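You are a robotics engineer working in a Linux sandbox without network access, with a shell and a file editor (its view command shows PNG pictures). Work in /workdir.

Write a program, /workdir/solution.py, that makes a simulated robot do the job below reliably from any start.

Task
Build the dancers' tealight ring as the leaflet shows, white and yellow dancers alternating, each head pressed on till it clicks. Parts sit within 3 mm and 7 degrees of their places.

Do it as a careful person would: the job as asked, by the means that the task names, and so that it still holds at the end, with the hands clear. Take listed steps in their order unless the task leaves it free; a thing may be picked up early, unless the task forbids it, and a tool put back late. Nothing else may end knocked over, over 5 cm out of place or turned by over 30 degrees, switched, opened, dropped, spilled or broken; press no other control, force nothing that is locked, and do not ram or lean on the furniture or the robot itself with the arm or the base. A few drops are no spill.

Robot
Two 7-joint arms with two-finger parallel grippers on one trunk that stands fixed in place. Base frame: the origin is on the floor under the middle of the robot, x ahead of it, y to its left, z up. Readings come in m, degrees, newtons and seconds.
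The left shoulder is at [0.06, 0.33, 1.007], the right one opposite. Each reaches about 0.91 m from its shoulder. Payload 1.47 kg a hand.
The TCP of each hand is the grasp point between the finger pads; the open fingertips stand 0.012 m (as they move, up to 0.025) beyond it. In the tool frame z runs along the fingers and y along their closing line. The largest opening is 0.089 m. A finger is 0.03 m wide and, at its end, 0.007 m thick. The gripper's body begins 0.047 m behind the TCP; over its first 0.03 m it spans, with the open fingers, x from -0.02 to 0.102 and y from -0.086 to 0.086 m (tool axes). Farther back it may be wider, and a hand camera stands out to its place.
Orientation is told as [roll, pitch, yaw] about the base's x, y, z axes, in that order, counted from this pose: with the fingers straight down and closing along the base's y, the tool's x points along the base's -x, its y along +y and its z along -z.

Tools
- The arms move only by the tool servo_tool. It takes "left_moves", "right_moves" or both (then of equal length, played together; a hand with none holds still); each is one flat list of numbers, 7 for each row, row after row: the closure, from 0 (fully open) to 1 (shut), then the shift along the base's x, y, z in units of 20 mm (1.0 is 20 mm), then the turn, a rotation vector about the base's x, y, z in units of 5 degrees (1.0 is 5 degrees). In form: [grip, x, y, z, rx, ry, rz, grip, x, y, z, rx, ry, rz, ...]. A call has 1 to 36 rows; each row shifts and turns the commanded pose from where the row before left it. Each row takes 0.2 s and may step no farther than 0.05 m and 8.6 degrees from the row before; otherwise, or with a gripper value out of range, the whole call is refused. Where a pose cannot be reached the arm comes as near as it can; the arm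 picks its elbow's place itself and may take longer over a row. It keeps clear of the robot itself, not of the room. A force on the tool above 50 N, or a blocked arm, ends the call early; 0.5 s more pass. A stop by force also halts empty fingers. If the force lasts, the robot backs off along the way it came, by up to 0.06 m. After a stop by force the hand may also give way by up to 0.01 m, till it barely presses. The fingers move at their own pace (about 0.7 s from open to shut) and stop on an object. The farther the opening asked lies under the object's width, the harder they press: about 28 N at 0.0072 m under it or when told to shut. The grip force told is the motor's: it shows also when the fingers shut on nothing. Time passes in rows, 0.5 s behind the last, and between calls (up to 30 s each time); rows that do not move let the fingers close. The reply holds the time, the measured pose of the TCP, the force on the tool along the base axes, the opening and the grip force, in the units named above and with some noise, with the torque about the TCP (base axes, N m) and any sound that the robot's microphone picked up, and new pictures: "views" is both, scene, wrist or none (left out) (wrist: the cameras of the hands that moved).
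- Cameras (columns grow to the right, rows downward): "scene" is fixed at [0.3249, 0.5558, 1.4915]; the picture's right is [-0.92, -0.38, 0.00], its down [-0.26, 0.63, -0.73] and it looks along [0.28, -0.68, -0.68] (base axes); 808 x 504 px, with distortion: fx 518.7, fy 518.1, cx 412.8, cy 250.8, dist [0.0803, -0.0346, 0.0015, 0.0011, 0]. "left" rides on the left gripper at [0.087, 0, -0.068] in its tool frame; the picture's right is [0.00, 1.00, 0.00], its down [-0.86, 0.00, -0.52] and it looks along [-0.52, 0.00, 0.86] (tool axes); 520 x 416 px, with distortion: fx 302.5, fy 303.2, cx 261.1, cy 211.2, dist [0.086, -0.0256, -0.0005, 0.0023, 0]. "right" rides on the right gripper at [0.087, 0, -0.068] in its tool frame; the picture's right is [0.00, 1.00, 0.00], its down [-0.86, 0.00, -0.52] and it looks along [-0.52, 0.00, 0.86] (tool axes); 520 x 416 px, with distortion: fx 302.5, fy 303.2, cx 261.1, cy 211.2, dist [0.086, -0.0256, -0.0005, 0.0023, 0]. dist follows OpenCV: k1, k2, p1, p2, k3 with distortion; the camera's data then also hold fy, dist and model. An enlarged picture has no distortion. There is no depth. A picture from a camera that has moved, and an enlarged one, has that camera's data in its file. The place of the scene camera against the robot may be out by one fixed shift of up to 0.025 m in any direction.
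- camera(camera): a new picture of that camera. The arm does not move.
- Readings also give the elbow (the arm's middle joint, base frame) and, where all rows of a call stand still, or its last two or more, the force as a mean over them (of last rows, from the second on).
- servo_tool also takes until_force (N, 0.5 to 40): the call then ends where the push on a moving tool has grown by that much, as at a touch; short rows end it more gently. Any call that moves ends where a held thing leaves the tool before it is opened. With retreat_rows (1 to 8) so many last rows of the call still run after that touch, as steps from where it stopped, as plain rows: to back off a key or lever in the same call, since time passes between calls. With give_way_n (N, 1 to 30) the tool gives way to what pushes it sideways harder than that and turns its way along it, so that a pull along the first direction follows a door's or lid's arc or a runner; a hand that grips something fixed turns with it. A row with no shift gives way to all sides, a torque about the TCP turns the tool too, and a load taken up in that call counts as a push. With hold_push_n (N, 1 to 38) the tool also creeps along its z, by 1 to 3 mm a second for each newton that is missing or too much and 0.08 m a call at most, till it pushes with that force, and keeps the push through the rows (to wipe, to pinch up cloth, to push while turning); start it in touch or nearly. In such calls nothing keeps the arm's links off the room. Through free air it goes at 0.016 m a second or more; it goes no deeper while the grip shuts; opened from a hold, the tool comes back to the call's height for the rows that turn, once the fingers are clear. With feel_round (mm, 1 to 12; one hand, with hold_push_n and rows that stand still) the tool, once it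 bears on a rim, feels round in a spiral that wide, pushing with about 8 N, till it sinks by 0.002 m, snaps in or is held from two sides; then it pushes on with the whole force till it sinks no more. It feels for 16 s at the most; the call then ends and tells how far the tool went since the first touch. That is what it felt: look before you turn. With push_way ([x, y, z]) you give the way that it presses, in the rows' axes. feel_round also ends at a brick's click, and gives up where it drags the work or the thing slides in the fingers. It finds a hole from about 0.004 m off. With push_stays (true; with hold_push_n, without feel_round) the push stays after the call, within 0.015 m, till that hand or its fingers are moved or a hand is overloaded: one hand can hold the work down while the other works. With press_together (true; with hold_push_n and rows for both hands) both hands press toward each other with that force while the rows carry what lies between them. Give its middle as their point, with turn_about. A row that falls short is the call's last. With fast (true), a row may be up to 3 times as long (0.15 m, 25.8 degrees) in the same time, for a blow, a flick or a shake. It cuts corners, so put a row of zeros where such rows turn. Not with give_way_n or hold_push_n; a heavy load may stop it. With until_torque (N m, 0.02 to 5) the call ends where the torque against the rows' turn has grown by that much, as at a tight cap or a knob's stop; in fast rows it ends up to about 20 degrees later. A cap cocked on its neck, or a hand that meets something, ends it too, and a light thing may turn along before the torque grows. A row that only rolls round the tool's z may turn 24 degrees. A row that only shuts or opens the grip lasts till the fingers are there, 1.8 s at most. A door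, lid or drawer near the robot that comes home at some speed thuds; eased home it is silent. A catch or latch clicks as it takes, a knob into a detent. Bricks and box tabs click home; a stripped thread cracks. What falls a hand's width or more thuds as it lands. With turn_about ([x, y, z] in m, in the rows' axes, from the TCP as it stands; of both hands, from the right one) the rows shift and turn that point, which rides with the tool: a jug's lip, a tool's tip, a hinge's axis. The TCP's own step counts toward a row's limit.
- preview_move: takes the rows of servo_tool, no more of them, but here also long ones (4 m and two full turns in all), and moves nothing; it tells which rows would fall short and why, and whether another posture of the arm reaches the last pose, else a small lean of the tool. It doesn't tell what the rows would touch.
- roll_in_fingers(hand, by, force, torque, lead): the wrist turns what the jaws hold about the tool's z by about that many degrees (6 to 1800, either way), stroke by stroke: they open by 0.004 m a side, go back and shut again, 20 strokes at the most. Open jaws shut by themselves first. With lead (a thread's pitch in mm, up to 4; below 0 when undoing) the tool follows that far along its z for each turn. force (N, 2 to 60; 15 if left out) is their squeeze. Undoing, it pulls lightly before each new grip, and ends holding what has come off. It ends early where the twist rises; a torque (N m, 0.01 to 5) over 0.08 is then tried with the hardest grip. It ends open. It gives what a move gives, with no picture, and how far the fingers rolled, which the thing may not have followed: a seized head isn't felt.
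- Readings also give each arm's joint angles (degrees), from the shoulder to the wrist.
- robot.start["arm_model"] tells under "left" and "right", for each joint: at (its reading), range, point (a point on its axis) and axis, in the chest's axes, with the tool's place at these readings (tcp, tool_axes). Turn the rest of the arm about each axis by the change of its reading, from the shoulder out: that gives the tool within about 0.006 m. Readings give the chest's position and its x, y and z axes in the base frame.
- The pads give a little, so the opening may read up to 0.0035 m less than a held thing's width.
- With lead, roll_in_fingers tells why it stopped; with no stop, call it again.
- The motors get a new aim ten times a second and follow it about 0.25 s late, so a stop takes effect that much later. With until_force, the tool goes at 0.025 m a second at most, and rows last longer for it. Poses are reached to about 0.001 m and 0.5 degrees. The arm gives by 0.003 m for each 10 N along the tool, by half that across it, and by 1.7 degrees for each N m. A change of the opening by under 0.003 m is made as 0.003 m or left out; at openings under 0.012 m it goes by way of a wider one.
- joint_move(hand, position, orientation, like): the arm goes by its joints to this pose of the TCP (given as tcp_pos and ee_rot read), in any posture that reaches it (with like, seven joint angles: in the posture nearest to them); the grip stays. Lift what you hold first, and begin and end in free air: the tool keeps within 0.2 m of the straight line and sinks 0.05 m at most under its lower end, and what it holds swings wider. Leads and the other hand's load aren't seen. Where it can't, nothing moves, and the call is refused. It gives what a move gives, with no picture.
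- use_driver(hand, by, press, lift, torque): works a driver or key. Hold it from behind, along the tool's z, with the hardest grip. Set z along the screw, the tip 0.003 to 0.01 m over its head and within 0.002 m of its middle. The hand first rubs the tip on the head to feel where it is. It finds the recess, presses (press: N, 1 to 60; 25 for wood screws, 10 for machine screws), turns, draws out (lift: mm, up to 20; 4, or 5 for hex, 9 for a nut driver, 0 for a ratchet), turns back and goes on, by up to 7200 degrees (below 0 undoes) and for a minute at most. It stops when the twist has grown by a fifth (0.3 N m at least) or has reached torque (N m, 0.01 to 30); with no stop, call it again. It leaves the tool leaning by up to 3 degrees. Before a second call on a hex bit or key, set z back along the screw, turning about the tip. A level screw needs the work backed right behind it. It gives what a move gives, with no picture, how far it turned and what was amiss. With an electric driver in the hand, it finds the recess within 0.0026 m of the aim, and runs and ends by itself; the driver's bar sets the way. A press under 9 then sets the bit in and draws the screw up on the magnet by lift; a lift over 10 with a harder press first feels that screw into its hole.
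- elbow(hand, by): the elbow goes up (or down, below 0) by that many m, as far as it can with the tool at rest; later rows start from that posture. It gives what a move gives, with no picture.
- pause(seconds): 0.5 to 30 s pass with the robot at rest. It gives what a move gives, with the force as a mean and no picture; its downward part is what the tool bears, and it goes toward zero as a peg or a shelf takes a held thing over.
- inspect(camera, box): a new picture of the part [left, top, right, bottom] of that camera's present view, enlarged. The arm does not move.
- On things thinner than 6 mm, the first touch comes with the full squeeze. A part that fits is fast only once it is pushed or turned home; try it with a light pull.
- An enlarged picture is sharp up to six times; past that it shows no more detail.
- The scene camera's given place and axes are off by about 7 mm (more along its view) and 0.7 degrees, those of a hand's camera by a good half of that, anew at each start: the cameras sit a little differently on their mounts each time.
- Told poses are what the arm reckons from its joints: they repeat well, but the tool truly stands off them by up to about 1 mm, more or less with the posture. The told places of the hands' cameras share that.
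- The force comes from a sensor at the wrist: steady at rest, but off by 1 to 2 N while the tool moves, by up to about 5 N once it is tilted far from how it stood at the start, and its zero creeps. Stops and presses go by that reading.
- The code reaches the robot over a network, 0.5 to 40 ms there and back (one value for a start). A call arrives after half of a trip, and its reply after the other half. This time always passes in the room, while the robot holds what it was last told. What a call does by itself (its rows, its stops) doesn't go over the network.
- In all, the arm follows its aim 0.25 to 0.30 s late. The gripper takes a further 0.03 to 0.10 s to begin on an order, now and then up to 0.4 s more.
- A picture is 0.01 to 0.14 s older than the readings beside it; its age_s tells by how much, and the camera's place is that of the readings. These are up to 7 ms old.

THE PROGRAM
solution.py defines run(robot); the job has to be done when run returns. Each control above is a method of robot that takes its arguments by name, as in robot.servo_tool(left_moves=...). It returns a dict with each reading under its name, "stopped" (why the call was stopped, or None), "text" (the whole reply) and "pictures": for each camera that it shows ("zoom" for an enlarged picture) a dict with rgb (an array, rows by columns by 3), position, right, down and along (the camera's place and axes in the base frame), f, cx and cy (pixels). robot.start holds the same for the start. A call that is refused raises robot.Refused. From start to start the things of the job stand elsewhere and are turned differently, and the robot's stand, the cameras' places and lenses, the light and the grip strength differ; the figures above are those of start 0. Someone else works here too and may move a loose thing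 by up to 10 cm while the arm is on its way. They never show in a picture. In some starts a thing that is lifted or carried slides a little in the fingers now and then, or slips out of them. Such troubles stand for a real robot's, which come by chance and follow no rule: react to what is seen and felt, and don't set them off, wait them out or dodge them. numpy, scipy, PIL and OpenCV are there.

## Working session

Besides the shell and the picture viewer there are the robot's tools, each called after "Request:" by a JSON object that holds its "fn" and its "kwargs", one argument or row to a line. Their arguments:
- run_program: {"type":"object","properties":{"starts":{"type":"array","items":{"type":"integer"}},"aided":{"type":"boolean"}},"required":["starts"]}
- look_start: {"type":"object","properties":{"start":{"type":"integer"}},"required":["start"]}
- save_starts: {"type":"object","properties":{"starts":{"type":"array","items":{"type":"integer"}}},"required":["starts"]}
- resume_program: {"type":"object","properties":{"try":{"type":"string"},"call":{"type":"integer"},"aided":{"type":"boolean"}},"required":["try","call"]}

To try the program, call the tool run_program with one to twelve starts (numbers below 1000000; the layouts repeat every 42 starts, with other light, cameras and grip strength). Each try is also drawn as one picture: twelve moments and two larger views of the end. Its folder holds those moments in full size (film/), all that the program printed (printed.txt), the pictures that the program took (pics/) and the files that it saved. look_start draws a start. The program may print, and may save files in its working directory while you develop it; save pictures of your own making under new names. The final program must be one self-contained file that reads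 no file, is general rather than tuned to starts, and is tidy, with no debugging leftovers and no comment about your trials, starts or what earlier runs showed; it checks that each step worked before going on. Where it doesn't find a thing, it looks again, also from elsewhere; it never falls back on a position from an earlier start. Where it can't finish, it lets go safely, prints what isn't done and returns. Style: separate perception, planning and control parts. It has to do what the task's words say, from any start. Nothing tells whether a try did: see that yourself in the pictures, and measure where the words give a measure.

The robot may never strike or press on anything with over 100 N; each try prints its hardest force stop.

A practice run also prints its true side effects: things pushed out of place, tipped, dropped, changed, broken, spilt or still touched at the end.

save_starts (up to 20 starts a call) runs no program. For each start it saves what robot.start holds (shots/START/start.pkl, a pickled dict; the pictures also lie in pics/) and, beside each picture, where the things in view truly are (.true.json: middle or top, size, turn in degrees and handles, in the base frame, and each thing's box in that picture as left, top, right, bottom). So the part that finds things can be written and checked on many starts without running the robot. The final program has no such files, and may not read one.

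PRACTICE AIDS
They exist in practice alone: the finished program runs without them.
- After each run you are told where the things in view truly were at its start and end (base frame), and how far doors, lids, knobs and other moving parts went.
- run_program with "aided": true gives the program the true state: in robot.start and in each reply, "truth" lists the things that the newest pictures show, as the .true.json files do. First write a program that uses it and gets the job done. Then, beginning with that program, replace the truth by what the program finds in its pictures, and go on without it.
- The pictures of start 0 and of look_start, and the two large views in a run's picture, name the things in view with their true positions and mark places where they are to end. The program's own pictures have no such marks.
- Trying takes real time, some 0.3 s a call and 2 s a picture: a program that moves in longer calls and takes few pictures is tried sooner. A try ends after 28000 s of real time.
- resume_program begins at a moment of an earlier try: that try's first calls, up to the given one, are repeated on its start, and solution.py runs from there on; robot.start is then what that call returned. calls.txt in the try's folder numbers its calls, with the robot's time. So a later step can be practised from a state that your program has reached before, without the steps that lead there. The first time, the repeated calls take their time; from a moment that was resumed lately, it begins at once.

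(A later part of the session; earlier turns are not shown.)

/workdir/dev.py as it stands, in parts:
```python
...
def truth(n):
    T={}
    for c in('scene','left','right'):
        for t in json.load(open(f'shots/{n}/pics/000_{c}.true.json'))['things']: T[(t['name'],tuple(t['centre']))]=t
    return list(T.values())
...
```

```bash
cd /workdir && ls && cat src/a_base.py && cat kin.py && cat lib1.py
```

```text
dev.py
exp1.py
exp2.py
geo.py
kin.py
lib0.py
lib1.py
mont.py
pics
proto.py
runs
short.sh
shots
solution.py
src
start0
t_cal.py
"""Builds the dancers' tealight ring with two arms, guided by the cameras on the hands.

The file has five parts: shapes, perception, planning, control and the job itself.
Lengths are in metres and, unless a name says otherwise, angles in degrees.
"""
import itertools

import cv2
import numpy as np
from scipy import ndimage
from scipy.spatial.transform import Rotation

MM = 0.001
X_AXIS, Y_AXIS, UP = np.eye(3)
FINGERS_DOWN = np.diag([-1.0, 1.0, -1.0])


class Trouble(Exception):
    """A step did not work out; the job looks again and tries anew."""


def unit(vector):
    vector = np.asarray(vector, float)
    return vector / np.maximum(np.linalg.norm(vector, axis=-1, keepdims=True), 1e-12)


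def spin(vector):
    """The rotation matrix of a rotation vector given in radians."""
    return cv2.Rodrigues(np.asarray(vector, float))[0]


def turn(axis, degrees):
    return spin(unit(axis) * np.radians(degrees))


def turn_between(start, end):
    """The rotation vector, in degrees, that takes one orientation to another."""
    return Rotation.from_matrix(end @ start.T).as_rotvec(degrees=True)


def swing_onto(start, end):
    """The shortest rotation that takes one direction to another."""
    axis = np.cross(start, end)
    if np.linalg.norm(axis) < 1e-9:
        return np.eye(3) if np.dot(start, end) > 0 else turn(square_to(start), 180)
    return spin(unit(axis) * np.arctan2(np.linalg.norm(axis), np.dot(start, end)))


def square_to(direction):
    return unit(np.cross(direction, X_AXIS if abs(direction[0]) < 0.7 else Y_AXIS))


def angle_between(a, b):
    return float(np.degrees(np.arccos(np.clip(unit(a) @ unit(b), -1, 1))))


def heading(degrees):
    radians = np.radians(degrees)
    return np.stack([np.cos(radians), np.sin(radians), np.zeros_like(radians)], axis=-1)


def bearing(vector):
    return float(np.degrees(np.arctan2(vector[1], vector[0])))


def wrap(degrees, period=360.0):
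    return (degrees + period / 2) % period - period / 2


def at_height(point, z):
    return np.array([point[0], point[1], z], float)


def apart(a, b):
    """The distance of two points as seen from above."""
    return float(np.hypot(a[0] - b[0], a[1] - b[1]))


class Pose:
    """A place and an orientation."""

    def __init__(self, pos=(0, 0, 0), rot=None):
        self.pos = np.array(pos, float)
        self.rot = np.eye(3) if rot is None else np.array(rot, float)

    def __matmul__(self, other):
        return Pose(self.pos + self.rot @ other.pos, self.rot @ other.rot)

    def inverse(self):
        return Pose(-self.rot.T @ self.pos, self.rot.T)

    def to_world(self, points):
        return np.asarray(points, float) @ self.rot.T + self.pos

    def to_local(self, points):
        return (np.asarray(points, float) - self.pos) @ self.rot

    def shifted(self, shift):
        return Pose(self.pos + shift, self.rot)

    def turned(self, rot, about):
        return Pose(about + rot @ (self.pos - about), rot @ self.rot)

    @property
    def axis(self):
        return self.rot[:, 2]
import numpy as np
from scipy.spatial.transform import Rotation as Rot
def rotm(a,t):
    K=np.array([[0,-a[2],a[1]],[a[2],0,-a[0]],[-a[1],a[0],0]]);return np.eye(3)+np.sin(t)*K+(1-np.cos(t))*K@K
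class Kin:
    def __init__(s,start,h):
        m=start['arm_model'][h];C=np.array(start['chest axes']).T;o=np.array(start['chest position'])
        s.at=np.array(m['at']);s.rng=np.array(m['range']);s.pt=np.array(m['point'])+o;s.ax=np.array(m['axis']);s.ax/=np.linalg.norm(s.ax,axis=1)[:,None]
        s.tcp=np.array(m['tcp'])+o;s.Rt=np.array(m['tool_axes']).T
    def fk(s,q):
        R=np.eye(3);t=np.zeros(3);P=[];A=[]
        for i in range(7):
            P.append(R@s.pt[i]+t);A.append(R@s.ax[i])
            Ri=rotm(s.ax[i],np.radians(q[i]-s.at[i]));t=R@(s.pt[i]-Ri@s.pt[i])+t;R=R@Ri
        return R@s.tcp+t,R@s.Rt,np.array(P),np.array(A)
    def ik(s,p,R,q0,q3=0.):
        q=np.array(q0,float);q[2]=q3;fr=[0,1,3,4,5,6]
        for it in range(60):
            pp,RR,P,A=s.fk(q);e=np.r_[p-pp,0.3*Rot.from_matrix(R@RR.T).as_rotvec()]
            if np.abs(e).max()<1e-5:break
            J=np.r_[np.cross(A,pp-P).T,0.3*A.T][:,fr]
            d=np.linalg.solve(J.T@J+1e-5*np.eye(6),J.T@e);d*=min(1,0.4/np.abs(d).max());q[fr]+=np.degrees(d)
        return q,np.abs(e).max()
def tool(phi,pitch=0):
    return Rot.from_euler('z',phi-180,degrees=True).as_matrix()@Rot.from_euler('y',pitch,degrees=True).as_matrix()@np.diag([-1.,1,-1])
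import numpy as np, cv2, pickle
from scipy.spatial.transform import Rotation as Rot
np.set_printoptions(precision=4,suppress=True,linewidth=150)
R0=np.diag([-1.,1.,-1.])
def rpy2R(e): return Rot.from_euler('xyz',e,degrees=True).as_matrix()@R0
def R2rpy(R): return [float(v) for v in Rot.from_matrix(R@R0.T).as_euler('xyz',degrees=True)]
class Arm:
    def __init__(s,robot,h):
        s.robot=robot;s.h=h;s.grip=0.;s.take(robot.start);s.cp=s.p.copy();s.cR=s.R.copy();s.K=Kin(START(robot),h) if 'arm_model' in robot.start else None
    def take(s,r):
        s.r=r;s.p=np.array(r[s.h+'_tcp_pos']);s.R=rpy2R(r[s.h+'_ee_rot']);s.w=r[s.h+'_gripper_width'];s.F=np.array(r[s.h+'_wrist_force'])
    def jm(a,p,R):
        K=a.K;az=np.degrees(np.arctan2(p[1]-K.pt[0][1],p[0]-K.pt[0][0]));phi=np.degrees(np.arctan2(R[1,0],R[0,0]))
        sg=K.ax[0][2]
        q,e=K.ik(np.array(p),R,[az*sg,10,0,100,0,70,sg*((az-phi+180)%360-180)])
        r=a.robot.joint_move(hand=a.h,position=[float(v) for v in p],orientation=R2rpy(R),like=[float(v) for v in q]);a.take(r);a.cp=np.array(p,float);a.cR=R
        print('JM',a.h,r['stopped'],a.p-p,r[a.h+'_joint angles']);return r
    def move(s,p=None,R=None,grip=None,step=0.04,still=0,show=False,**kw):
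        p=s.cp if p is None else np.array(p,float);R=s.cR if R is None else R
        if grip is not None:s.grip=grip
        d=p-s.cp;rv=np.degrees(Rot.from_matrix(R@s.cR.T).as_rotvec())
        n=int(max(1,np.ceil(np.linalg.norm(d)/step),np.ceil(np.linalg.norm(rv)/8.)))
        rows=[[s.grip,*(d/n/0.02),*(rv/n/5)]]*n+[[s.grip,0,0,0,0,0,0]]*still
        kw.setdefault('views','none');s.cp=p.copy();s.cR=R
        while rows:
            r=s.robot.servo_tool(**{s.h+'_moves':[float(v) for x in rows[:36] for v in x]},**kw);rows=rows[36:]
            s.take(r)
            if r['stopped']:print('STOP',r['stopped']);s.cp=s.p.copy();s.cR=s.R.copy();break
        print(r['clock'],s.h,'p',s.p,'err',np.round((s.p-p)*1000,1),np.round(np.degrees(Rot.from_matrix(R@s.R.T).as_rotvec()),1),'w',s.w,'F',s.F)
        ex=[l for l in r['text'].split('\n') if not l.startswith(('left','right','chest','clock','stops so'))]
        if ex:print('    ',ex)
        if show:print({k:v for k,v in r.items() if k not in('text','pictures','truth') and not k.startswith(('left','right','chest'))})
        return r
def START(robot): return robot.start
def find(truth,name): return [t for t in truth if t['name']==name]
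```

```bash
cd /workdir && cat t_cal.py && cat geo.py dev.py short.sh mont.py && cat exp2.py
```

```text
from dev import *
exec(open('src/a_base.py').read())
class View:
    def __init__(s,p):
        s.rgb=p['rgb'].astype('f4');R=np.array([p['right'],p['down'],p['along']],float).T;u,_,vt=np.linalg.svd(R)
        s.told=Pose(p['position'],u@vt);s.pose=s.told;s.f=np.array([p['f'],p.get('fy',p['f'])]);s.c=np.array([p['cx'],p['cy']]);s.d=np.array(p.get('dist',np.zeros(5)));s.fs=1;s.dc=np.zeros(2)
    def project(s,P):
        c=s.pose.to_local(P);n=c[...,:2]/np.maximum(c[...,2:],1e-3);x,y=n[...,0],n[...,1];r2=np.minimum(x*x+y*y,2.);k1,k2,p1,p2,_=s.d
        g=1+r2*(k1+k2*r2)
        return np.stack([x*g+2*p1*x*y+p2*(r2+2*x*x),y*g+p1*(r2+2*y*y)+2*p2*x*y],-1)*s.f*s.fs+s.c+s.dc
    def sample(s,uv): return cv2.remap(s.rgb,uv[...,0].astype('f4'),uv[...,1].astype('f4'),cv2.INTER_CUBIC,borderMode=cv2.BORDER_REPLICATE)
def match(v,P,T,reach):
    uv=v.project(P);t=unit(v.project(P+1e-4*T)-uv);n=np.c_[-t[:,1],t[:,0]]
    s=np.arange(-reach-1.5,reach+1.51,.5)
    pr=sum(v.sample(uv[:,None]+s[None,:,None]*n[:,None]+k*t[:,None]) for k in(-1,0,1))/3
    g=np.linalg.norm(pr[:,2:]-pr[:,:-2],axis=2);s=s[1:-1]
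    pk=(g[:,1:-1]>=g[:,2:])&(g[:,1:-1]>g[:,:-2]);sc=np.where(pk,np.sqrt(g[:,1:-1])*np.exp(-.5*(s[1:-1]/reach)**2),0)
    i=sc.argmax(1)+1;k=np.arange(len(P));a,b,c=g[k,i-1],g[k,i],g[k,i+1]
    off=s[i]+.25*(a-c)/np.minimum(a-2*b+c,-1e-6)
    h,w=v.rgb.shape[:2]
    ok=(sc.max(1)>0)&(b>5)&(uv>3).all(1)&(uv<[w-4,h-4]).all(1)
    return uv+off[:,None]*n,n,ok
def disc(g):
    Rs,l,w,Rr,Ro=g;P=[];T=[]
    for k in range(6):
        e=heading(60.*k);t=heading(60.*k+90)
        for sg in(-1,1):
            for u in np.linspace(-.8,.8,9):P.append(e*(Rs+sg*w/2)+t*u*l/2);T.append(t)
            for u in (-.4,0,.4):P.append(e*(Rs+u*w/2)+t*sg*l/2);T.append(e)
    for R,n in((Rr,36),(Ro,90)):
        for a in np.arange(n)*360/n:P.append(heading(a)*R);T.append(heading(a+90))
    return np.array(P),np.array(T)
from scipy.optimize import least_squares
fs=[f for f in sorted(glob.glob('runs/007_start1/pics/*.png')) if '000_' not in f]
g0=np.array([62,25.3,8.6,23.35,80])*MM
ims=[]
for name,files in(('right',fs[:6]),('left',fs[6:12])):
  for free in (list(range(9)),list(range(14)),list(range(10))+[14],list(range(9))+list(range(10,18))):
    V=[View(pic(f)) for f in files]
    x=np.zeros(18)
    def model(x):
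        for v in V:v.pose=v.told@Pose(x[:3]*MM,spin(np.radians(x[3:6])));v.fs=1+x[15]/100;v.dc=x[16:18]
        D=Pose([.492+x[6]*MM,.018+x[7]*MM,.758+x[9]*MM],turn(UP,-43+x[8]));P,T=disc(g0+x[10:15]*MM);return D.to_world(P),T@D.rot.T
    for reach in(12,8,5,3,2,2):
        P,T=model(x);M=[match(v,P,T,reach) for v in V]
        def res(y):
            z=x.copy();z[free]=y;P,_=model(z);return np.concatenate([((v.project(P)-q)*n).sum(1)[ok] for v,(q,n,ok) in zip(V,M)])
        r=least_squares(res,x[free],loss='cauchy',f_scale=reach/6,max_nfev=8);x[free]=r.x
    print(name,x.round(2),np.median(abs(r.fun)))
    if len(free)==14:
        for v,(q,n,ok) in zip(V,M):
            x2=x.copy()
            def res(y):
                z=x.copy();z[6:10]=y;P,_=model(z);return ((v.project(P)-q)*n).sum(1)[ok]
            r=least_squares(res,x[6:10],loss='cauchy',f_scale=.3);print('    ',(r.x-x[6:10]).round(2),np.median(abs(r.fun)).round(2))
        P,_=model(x);ims+=[draw(v,P) for v in V[1:3]]
save(ims,2,scale=.8)
import numpy as np, cv2, json, pickle
from PIL import Image
class Cam:
    def __init__(s,d):
        s.p=np.array(d['position'],float);s.R=np.array([d['right'],d['down'],d['along']],float).T
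        u,_,vt=np.linalg.svd(s.R);s.R=u@vt
        s.K=np.array([[d['f'],0,d['cx']],[0,d.get('fy',d['f']),d['cy']],[0,0,1.]]);s.D=np.array(d.get('dist',np.zeros(5)),float);s.rgb=d.get('rgb')
    def proj(s,P):
        P=np.asarray(P,float).reshape(-1,3);c=(P-s.p)@s.R
        return cv2.projectPoints(c,np.zeros(3),np.zeros(3),s.K,s.D)[0].reshape(-1,2)
    def ray(s,uv):
        n=cv2.undistortPoints(np.asarray(uv,float).reshape(-1,1,2),s.K,s.D).reshape(-1,2)
        return np.c_[n,np.ones(len(n))]@s.R.T
    def hit(s,uv,z):
        r=s.ray(uv);return s.p+r*((z-s.p[2])/r[:,2])[:,None]
def load(f):
    d=json.load(open(f.replace('.png','.json')));d['rgb']=np.array(Image.open(f).convert('RGB'));return Cam(d)
def ortho(c,z,x0,x1,y0,y1,res):
    xs=np.arange(x1,x0,-res);ys=np.arange(y1,y0,-res)
    X,Y=np.meshgrid(xs,ys,indexing='ij');P=np.c_[X.ravel(),Y.ravel(),np.full(X.size,z)]
    cc=(P-c.p)@c.R;n=cc[:,:2]/np.maximum(cc[:,2:],1e-3);r2=(n**2).sum(1);k1,k2,p1,p2,_=c.D
    f=1+k1*r2+k2*r2*r2;x=n[:,0]*f+2*p1*n[:,0]*n[:,1]+p2*(r2+2*n[:,0]**2);y=n[:,1]*f+p1*(r2+2*n[:,1]**2)+2*p2*n[:,0]*n[:,1]
    u=c.K[0,0]*x+c.K[0,2];v=c.K[1,1]*y+c.K[1,2];u[r2>2]=-5
    return cv2.remap(c.rgb,u.reshape(X.shape).astype('f4'),v.reshape(X.shape).astype('f4'),cv2.INTER_LINEAR)
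def plane(c,o,u,v,a0,a1,b0,b1,res,grid=None):
    A,B=np.meshgrid(np.arange(a0,a1,res),np.arange(b1,b0,-res))
    P=np.array(o)+A.reshape(-1,1)*np.array(u)+B.reshape(-1,1)*np.array(v)
    cc=(P-c.p)@c.R;n=cc[:,:2]/np.maximum(cc[:,2:],1e-3);r2=(n**2).sum(1);k1,k2,p1,p2,_=c.D
    f=1+k1*r2+k2*r2*r2;x=n[:,0]*f+2*p1*n[:,0]*n[:,1]+p2*(r2+2*n[:,0]**2);y=n[:,1]*f+p1*(r2+2*n[:,1]**2)+2*p2*n[:,0]*n[:,1]
    U=c.K[0,0]*x+c.K[0,2];V=c.K[1,1]*y+c.K[1,2]
    im=cv2.remap(c.rgb,U.reshape(A.shape).astype('f4'),V.reshape(A.shape).astype('f4'),cv2.INTER_CUBIC)
    if grid:
        ov=im.copy()
        for a in np.arange(np.ceil(a0/grid),a1/grid)*grid:
            x=int(round((a-a0)/res));cv2.line(ov,(x,0),(x,5000),(0,0,255),1);cv2.putText(im,'%d'%round(a*1000),(x+1,10),0,0.35,(255,255,0))
        for b in np.arange(np.ceil(b0/grid),b1/grid)*grid:
            y=int(round((b1-b)/res));cv2.line(ov,(0,y),(5000,y),(0,0,255),1);cv2.putText(im,'%d'%round(b*1000),(1,y-1),0,0.35,(255,255,0))
        im=cv2.addWeighted(im,0.7,ov,0.3,0)
    return im
import glob,json,sys,os,pickle
import numpy as np, cv2
from PIL import Image
from mont import mont
np.set_printoptions(precision=4,suppress=True,linewidth=170)
def pic(f):
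    d=json.load(open(f.replace('.png','.json')));d['rgb']=np.array(Image.open(f).convert('RGB'));return d
def truth(n):
    T={}
    for c in('scene','left','right'):
        for t in json.load(open(f'shots/{n}/pics/000_{c}.true.json'))['things']: T[(t['name'],tuple(t['centre']))]=t
    return list(T.values())
def draw(view,pts,colour=(0,255,0),scale=2,im=None):
    if im is None: im=cv2.resize(np.clip(view.rgb,0,255).astype('u1'),None,fx=scale,fy=scale,interpolation=cv2.INTER_CUBIC)
    if len(pts):
        for u,v in view.project(pts):
            if abs(u)<5000 and abs(v)<5000: cv2.circle(im,(int(round((u+.5)*scale-.5)),int(round((v+.5)*scale-.5))),1,colour,-1)
    return im
def save(ims,cols,name='pics/a.png',scale=1): mont([Image.fromarray(i) for i in ims],name,cols,scale)
sed -e 's/; the commanded pose.*//' -e 's/the force on the tool changed by as much as was asked/TOUCH/' -e 's/  */ /g' "$1" | grep -v "^ \[\"stopped\|^ \['stopped" 
import sys
from PIL import Image
def mont(files,out,cols,scale=1.0):
    ims=[Image.open(f).convert('RGB') if isinstance(f,str) else f for f in files]
    ims=[i.resize((int(i.width*scale),int(i.height*scale)),Image.LANCZOS) for i in ims]
    w=max(i.width for i in ims);h=max(i.height for i in ims)
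    rows=(len(ims)+cols-1)//cols
    M=Image.new('RGB',(w*cols,h*rows))
    for k,i in enumerate(ims): M.paste(i,((k%cols)*w,(k//cols)*h))
    M.save(out)
if __name__=='__main__':
    mont(sys.argv[4:],sys.argv[1],int(sys.argv[2]),float(sys.argv[3]))
def run(robot):
    T=robot.start['truth']
    L=Arm(robot,'left');A=Arm(robot,'right')
    disc=find(T,'slotted disc')[0];D=np.array(disc['centre'])
    def at(a,c,phi,pitch):
        R=tool(phi,pitch);a.jm(np.array(c)-R@[0.087,0,-0.068],R);return robot.camera(camera=a.h)
    at(L,[0.55,0.36,1.2],0,31)
    at(A,[0.6,-0.28,1.2],0,31)
    for b in([0,0,280,224],[240,0,520,224],[0,150,280,374],[240,150,520,374]):robot.inspect(camera='right',box=b)
    at(A,[0.55,0.0,1.2],0,31)
    at(A,[0.48,-0.25,1.1],0,31)
```

View /workdir/start0/pics/000_scene.png

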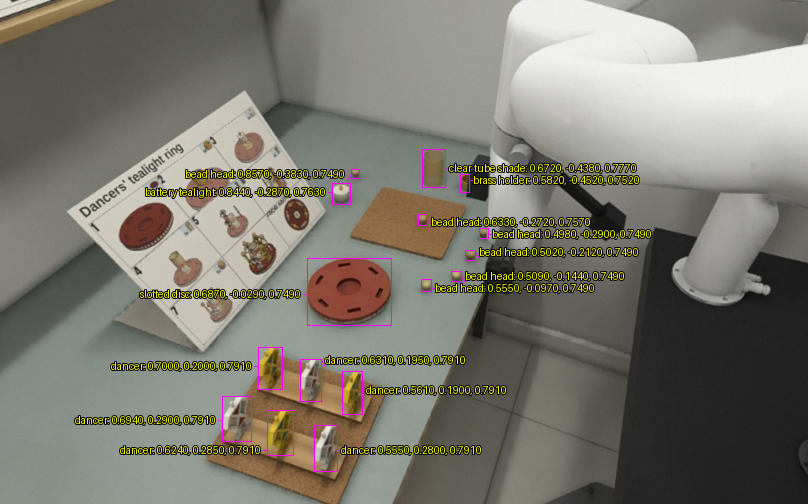

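```bash
cd /workdir && ls runs runs/003_start1/pics | head -80; python3 - <<'E'
from dev import *
for n in (0,1,8):
    for t in truth(n): print(n,{k:v for k,v in t.items() if k!='box'})
E
```

```text
runs:
001_start0
003_start1
004_start1
005_start1
006_start0
007_start1
008_start12
008_start14
008_start16
008_start17
008_start18
008_start2
008_start6
008_start8

runs/003_start1/pics:
000_left.json
000_left.png
000_right.json
000_right.png
000_scene.json
000_scene.png
002_left.json
002_left.png
003_zoom.json
003_zoom.png
004_zoom.json
004_zoom.png
005_zoom.json
005_zoom.png
006_zoom.json
006_zoom.png
007_zoom.json
007_zoom.png
008_left.json
008_left.png
010_zoom.json
010_zoom.png
011_left.json
011_left.png
012_zoom.json
012_zoom.png
014_left.json
014_left.png
016_zoom.json
016_zoom.png
019_right.json
019_right.png
021_zoom.json
021_zoom.png
024_right.json
024_right.png
026_zoom.json
026_zoom.png
029_right.json
029_right.png
030_zoom.json
030_zoom.png
034_right.json
034_right.png
035_zoom.json
035_zoom.png
038_right.json
038_right.png
040_zoom.json
040_zoom.png
0 {'name': 'slotted disc', 'centre': [0.687, -0.029, 0.749], 'size': [0.16, 0.16, 0.018], 'yaw': -83.0, 'tilt': 0, 'foot_top_z': [0.74, 0.758]}
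0 {'name': 'dancer', 'centre': [0.555, 0.28, 0.791], 'size': [0.052, 0.008, 0.087], 'yaw': -86.0, 'tilt': 0, 'foot_top_z': [0.748, 0.835]}
0 {'name': 'dancer', 'centre': [0.624, 0.285, 0.791], 'size': [0.052, 0.008, 0.087], 'yaw': -86.0, 'tilt': 0, 'foot_top_z': [0.748, 0.835]}
0 {'name': 'dancer', 'centre': [0.694, 0.29, 0.791], 'size': [0.052, 0.008, 0.087], 'yaw': -86.0, 'tilt': 0, 'foot_top_z': [0.748, 0.835]}
0 {'name': 'dancer', 'centre': [0.7, 0.2, 0.791], 'size': [0.052, 0.008, 0.087], 'yaw': -86.0, 'tilt': 0, 'foot_top_z': [0.748, 0.835]}
0 {'name': 'dancer', 'centre': [0.631, 0.195, 0.791], 'size': [0.052, 0.008, 0.087], 'yaw': -86.0, 'tilt': 0, 'foot_top_z': [0.748, 0.835]}
0 {'name': 'dancer', 'centre': [0.561, 0.19, 0.791], 'size': [0.052, 0.008, 0.087], 'yaw': -86.0, 'tilt': 0, 'foot_top_z': [0.748, 0.835]}
0 {'name': 'brass holder', 'centre': [0.582, -0.452, 0.752], 'size': [0.046, 0.046, 0.024], 'yaw': 9.0, 'tilt': 0, 'foot_top_z': [0.74, 0.764]}
0 {'name': 'battery tealight', 'centre': [0.844, -0.287, 0.763], 'size': [0.038, 0.038, 0.045], 'yaw': -162.0, 'tilt': 0, 'foot_top_z': [0.74, 0.785]}
0 {'name': 'clear tube shade', 'centre': [0.672, -0.438, 0.777], 'size': [0.053, 0.053, 0.075], 'yaw': 91.0, 'tilt': 0, 'foot_top_z': [0.74, 0.815]}
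0 {'name': 'bead head', 'centre': [0.502, -0.212, 0.749], 'size': [0.019, 0.019, 0.019], 'yaw': 164.0, 'tilt': 0, 'foot_top_z': [0.74, 0.759]}
0 {'name': 'bead head', 'centre': [0.555, -0.097, 0.749], 'size': [0.019, 0.019, 0.019], 'yaw': 107.0, 'tilt': 0, 'foot_top_z': [0.74, 0.759]}
0 {'name': 'bead head', 'centre': [0.509, -0.144, 0.749], 'size': [0.019, 0.019, 0.019], 'yaw': 168.0, 'tilt': 0, 'foot_top_z': [0.74, 0.759]}
0 {'name': 'bead head', 'centre': [0.857, -0.383, 0.749], 'size': [0.019, 0.019, 0.019], 'yaw': -52.0, 'tilt': 0, 'foot_top_z': [0.74, 0.759]}
0 {'name': 'bead head', 'centre': [0.633, -0.272, 0.757], 'size': [0.019, 0.019, 0.019], 'yaw': -87.0, 'tilt': 0, 'foot_top_z': [0.748, 0.767]}
0 {'name': 'bead head', 'centre': [0.498, -0.29, 0.749], 'size': [0.019, 0.019, 0.019], 'yaw': 33.0, 'tilt': 0, 'foot_top_z': [0.74, 0.759]}
1 {'name': 'slotted disc', 'centre': [0.492, 0.018, 0.749], 'size': [0.16, 0.16, 0.018], 'yaw': -73.0, 'tilt': 0, 'foot_top_z': [0.74, 0.758]}
1 {'name': 'dancer', 'centre': [0.405, 0.316, 0.791], 'size': [0.052, 0.008, 0.087], 'yaw': -81.0, 'tilt': 0, 'foot_top_z': [0.748, 0.835]}
1 {'name': 'dancer', 'centre': [0.474, 0.327, 0.791], 'size': [0.052, 0.008, 0.087], 'yaw': -81.0, 'tilt': 0, 'foot_top_z': [0.748, 0.835]}
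1 {'name': 'dancer', 'centre': [0.543, 0.338, 0.791], 'size': [0.052, 0.008, 0.087], 'yaw': -81.0, 'tilt': 0, 'foot_top_z': [0.748, 0.835]}
1 {'name': 'dancer', 'centre': [0.558, 0.249, 0.791], 'size': [0.052, 0.008, 0.087], 'yaw': -81.0, 'tilt': 0, 'foot_top_z': [0.748, 0.835]}
1 {'name': 'dancer', 'centre': [0.489, 0.238, 0.791], 'size': [0.052, 0.008, 0.087], 'yaw': -81.0, 'tilt': 0, 'foot_top_z': [0.748, 0.835]}
1 {'name': 'dancer', 'centre': [0.42, 0.227, 0.791], 'size': [0.052, 0.008, 0.087], 'yaw': -81.0, 'tilt': 0, 'foot_top_z': [0.748, 0.835]}
1 {'name': 'brass holder', 'centre': [0.345, 0.04, 0.752], 'size': [0.046, 0.046, 0.024], 'yaw': 33.0, 'tilt': 0, 'foot_top_z': [0.74, 0.764]}
1 {'name': 'battery tealight', 'centre': [0.527, -0.3, 0.77], 'size': [0.038, 0.038, 0.045], 'yaw': -89.0, 'tilt': 0, 'foot_top_z': [0.748, 0.793]}
1 {'name': 'clear tube shade', 'centre': [0.572, -0.238, 0.785], 'size': [0.053, 0.053, 0.075], 'yaw': -89.0, 'tilt': 0, 'foot_top_z': [0.748, 0.823]}
1 {'name': 'bead head', 'centre': [0.349, -0.193, 0.749], 'size': [0.019, 0.019, 0.019], 'yaw': -91.0, 'tilt': 90, 'foot_top_z': [0.736, 0.762]}
1 {'name': 'bead head', 'centre': [0.699, -0.319, 0.749], 'size': [0.019, 0.019, 0.019], 'yaw': -121.0, 'tilt': 0, 'foot_top_z': [0.74, 0.759]}
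1 {'name': 'bead head', 'centre': [0.658, -0.378, 0.749], 'size': [0.019, 0.019, 0.019], 'yaw': -146.0, 'tilt': 0, 'foot_top_z': [0.74, 0.759]}
1 {'name': 'bead head', 'centre': [0.341, -0.267, 0.749], 'size': [0.019, 0.019, 0.019], 'yaw': 2.0, 'tilt': 0, 'foot_top_z': [0.74, 0.759]}
1 {'name': 'bead head', 'centre': [0.472, -0.238, 0.757], 'size': [0.019, 0.019, 0.019], 'yaw': -89.0, 'tilt': 0, 'foot_top_z': [0.748, 0.767]}
1 {'name': 'bead head', 'centre': [0.506, -0.387, 0.749], 'size': [0.019, 0.019, 0.019], 'yaw': -143.0, 'tilt': 0, 'foot_top_z': [0.74, 0.759]}
8 {'name': 'slotted disc', 'centre': [0.537, 0.111, 0.749], 'size': [0.16, 0.16, 0.018], 'yaw': -101.0, 'tilt': 0, 'foot_top_z': [0.74, 0.758]}
8 {'name': 'dancer', 'centre': [0.455, 0.434, 0.791], 'size': [0.052, 0.008, 0.087], 'yaw': -86.0, 'tilt': 0, 'foot_top_z': [0.748, 0.835]}
8 {'name': 'dancer', 'centre': [0.525, 0.439, 0.791], 'size': [0.052, 0.008, 0.087], 'yaw': -86.0, 'tilt': 0, 'foot_top_z': [0.748, 0.835]}
8 {'name': 'dancer', 'centre': [0.595, 0.444, 0.791], 'size': [0.052, 0.008, 0.087], 'yaw': -86.0, 'tilt': 0, 'foot_top_z': [0.748, 0.835]}
8 {'name': 'dancer', 'centre': [0.602, 0.355, 0.791], 'size': [0.052, 0.008, 0.087], 'yaw': -86.0, 'tilt': 0, 'foot_top_z': [0.748, 0.835]}
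8 {'name': 'dancer', 'centre': [0.532, 0.349, 0.791], 'size': [0.052, 0.008, 0.087], 'yaw': -86.0, 'tilt': 0, 'foot_top_z': [0.748, 0.835]}
8 {'name': 'dancer', 'centre': [0.462, 0.344, 0.791], 'size': [0.052, 0.008, 0.087], 'yaw': -86.0, 'tilt': 0, 'foot_top_z': [0.748, 0.835]}
8 {'name': 'brass holder', 'centre': [0.385, 0.068, 0.752], 'size': [0.046, 0.046, 0.024], 'yaw': -78.0, 'tilt': 0, 'foot_top_z': [0.74, 0.764]}
8 {'name': 'battery tealight', 'centre': [0.396, -0.03, 0.763], 'size': [0.038, 0.038, 0.045], 'yaw': 28.0, 'tilt': 0, 'foot_top_z': [0.74, 0.785]}
8 {'name': 'clear tube shade', 'centre': [0.632, -0.126, 0.785], 'size': [0.053, 0.053, 0.075], 'yaw': -91.0, 'tilt': 0, 'foot_top_z': [0.748, 0.823]}
8 {'name': 'bead head', 'centre': [0.401, 0.189, 0.749], 'size': [0.019, 0.019, 0.019], 'yaw': 121.0, 'tilt': 0, 'foot_top_z': [0.74, 0.759]}
8 {'name': 'bead head', 'centre': [0.483, -0.248, 0.749], 'size': [0.019, 0.019, 0.019], 'yaw': 11.0, 'tilt': 180, 'foot_top_z': [0.74, 0.759]}
8 {'name': 'bead head', 'centre': [0.37, -0.099, 0.749], 'size': [0.019, 0.019, 0.019], 'yaw': -147.0, 'tilt': 0, 'foot_top_z': [0.74, 0.759]}
8 {'name': 'bead head', 'centre': [0.736, -0.197, 0.749], 'size': [0.019, 0.019, 0.019], 'yaw': 135.0, 'tilt': 0, 'foot_top_z': [0.74, 0.759]}
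8 {'name': 'bead head', 'centre': [0.532, -0.124, 0.757], 'size': [0.019, 0.019, 0.019], 'yaw': -91.0, 'tilt': 0, 'foot_top_z': [0.748, 0.767]}
8 {'name': 'bead head', 'centre': [0.41, -0.21, 0.749], 'size': [0.019, 0.019, 0.019], 'yaw': -64.0, 'tilt': 0, 'foot_top_z': [0.74, 0.759]}
```

```bash
cd /workdir && P=runs/003_start1/pics; python3 mont.py pics/a.png 4 0.75 $P/003_zoom.png $P/004_zoom.png $P/005_zoom.png $P/006_zoom.png $P/007_zoom.png $P/010_zoom.png $P/012_zoom.png $P/016_zoom.png $P/021_zoom.png $P/026_zoom.png $P/030_zoom.png $P/035_zoom.png $P/040_zoom.png $P/002_left.png $P/029_right.png $P/038_right.png; python3 -c "
from PIL import Image;print(Image.open('/workdir/pics/a.png').size)"
```

```text
(1560, 1248)
```

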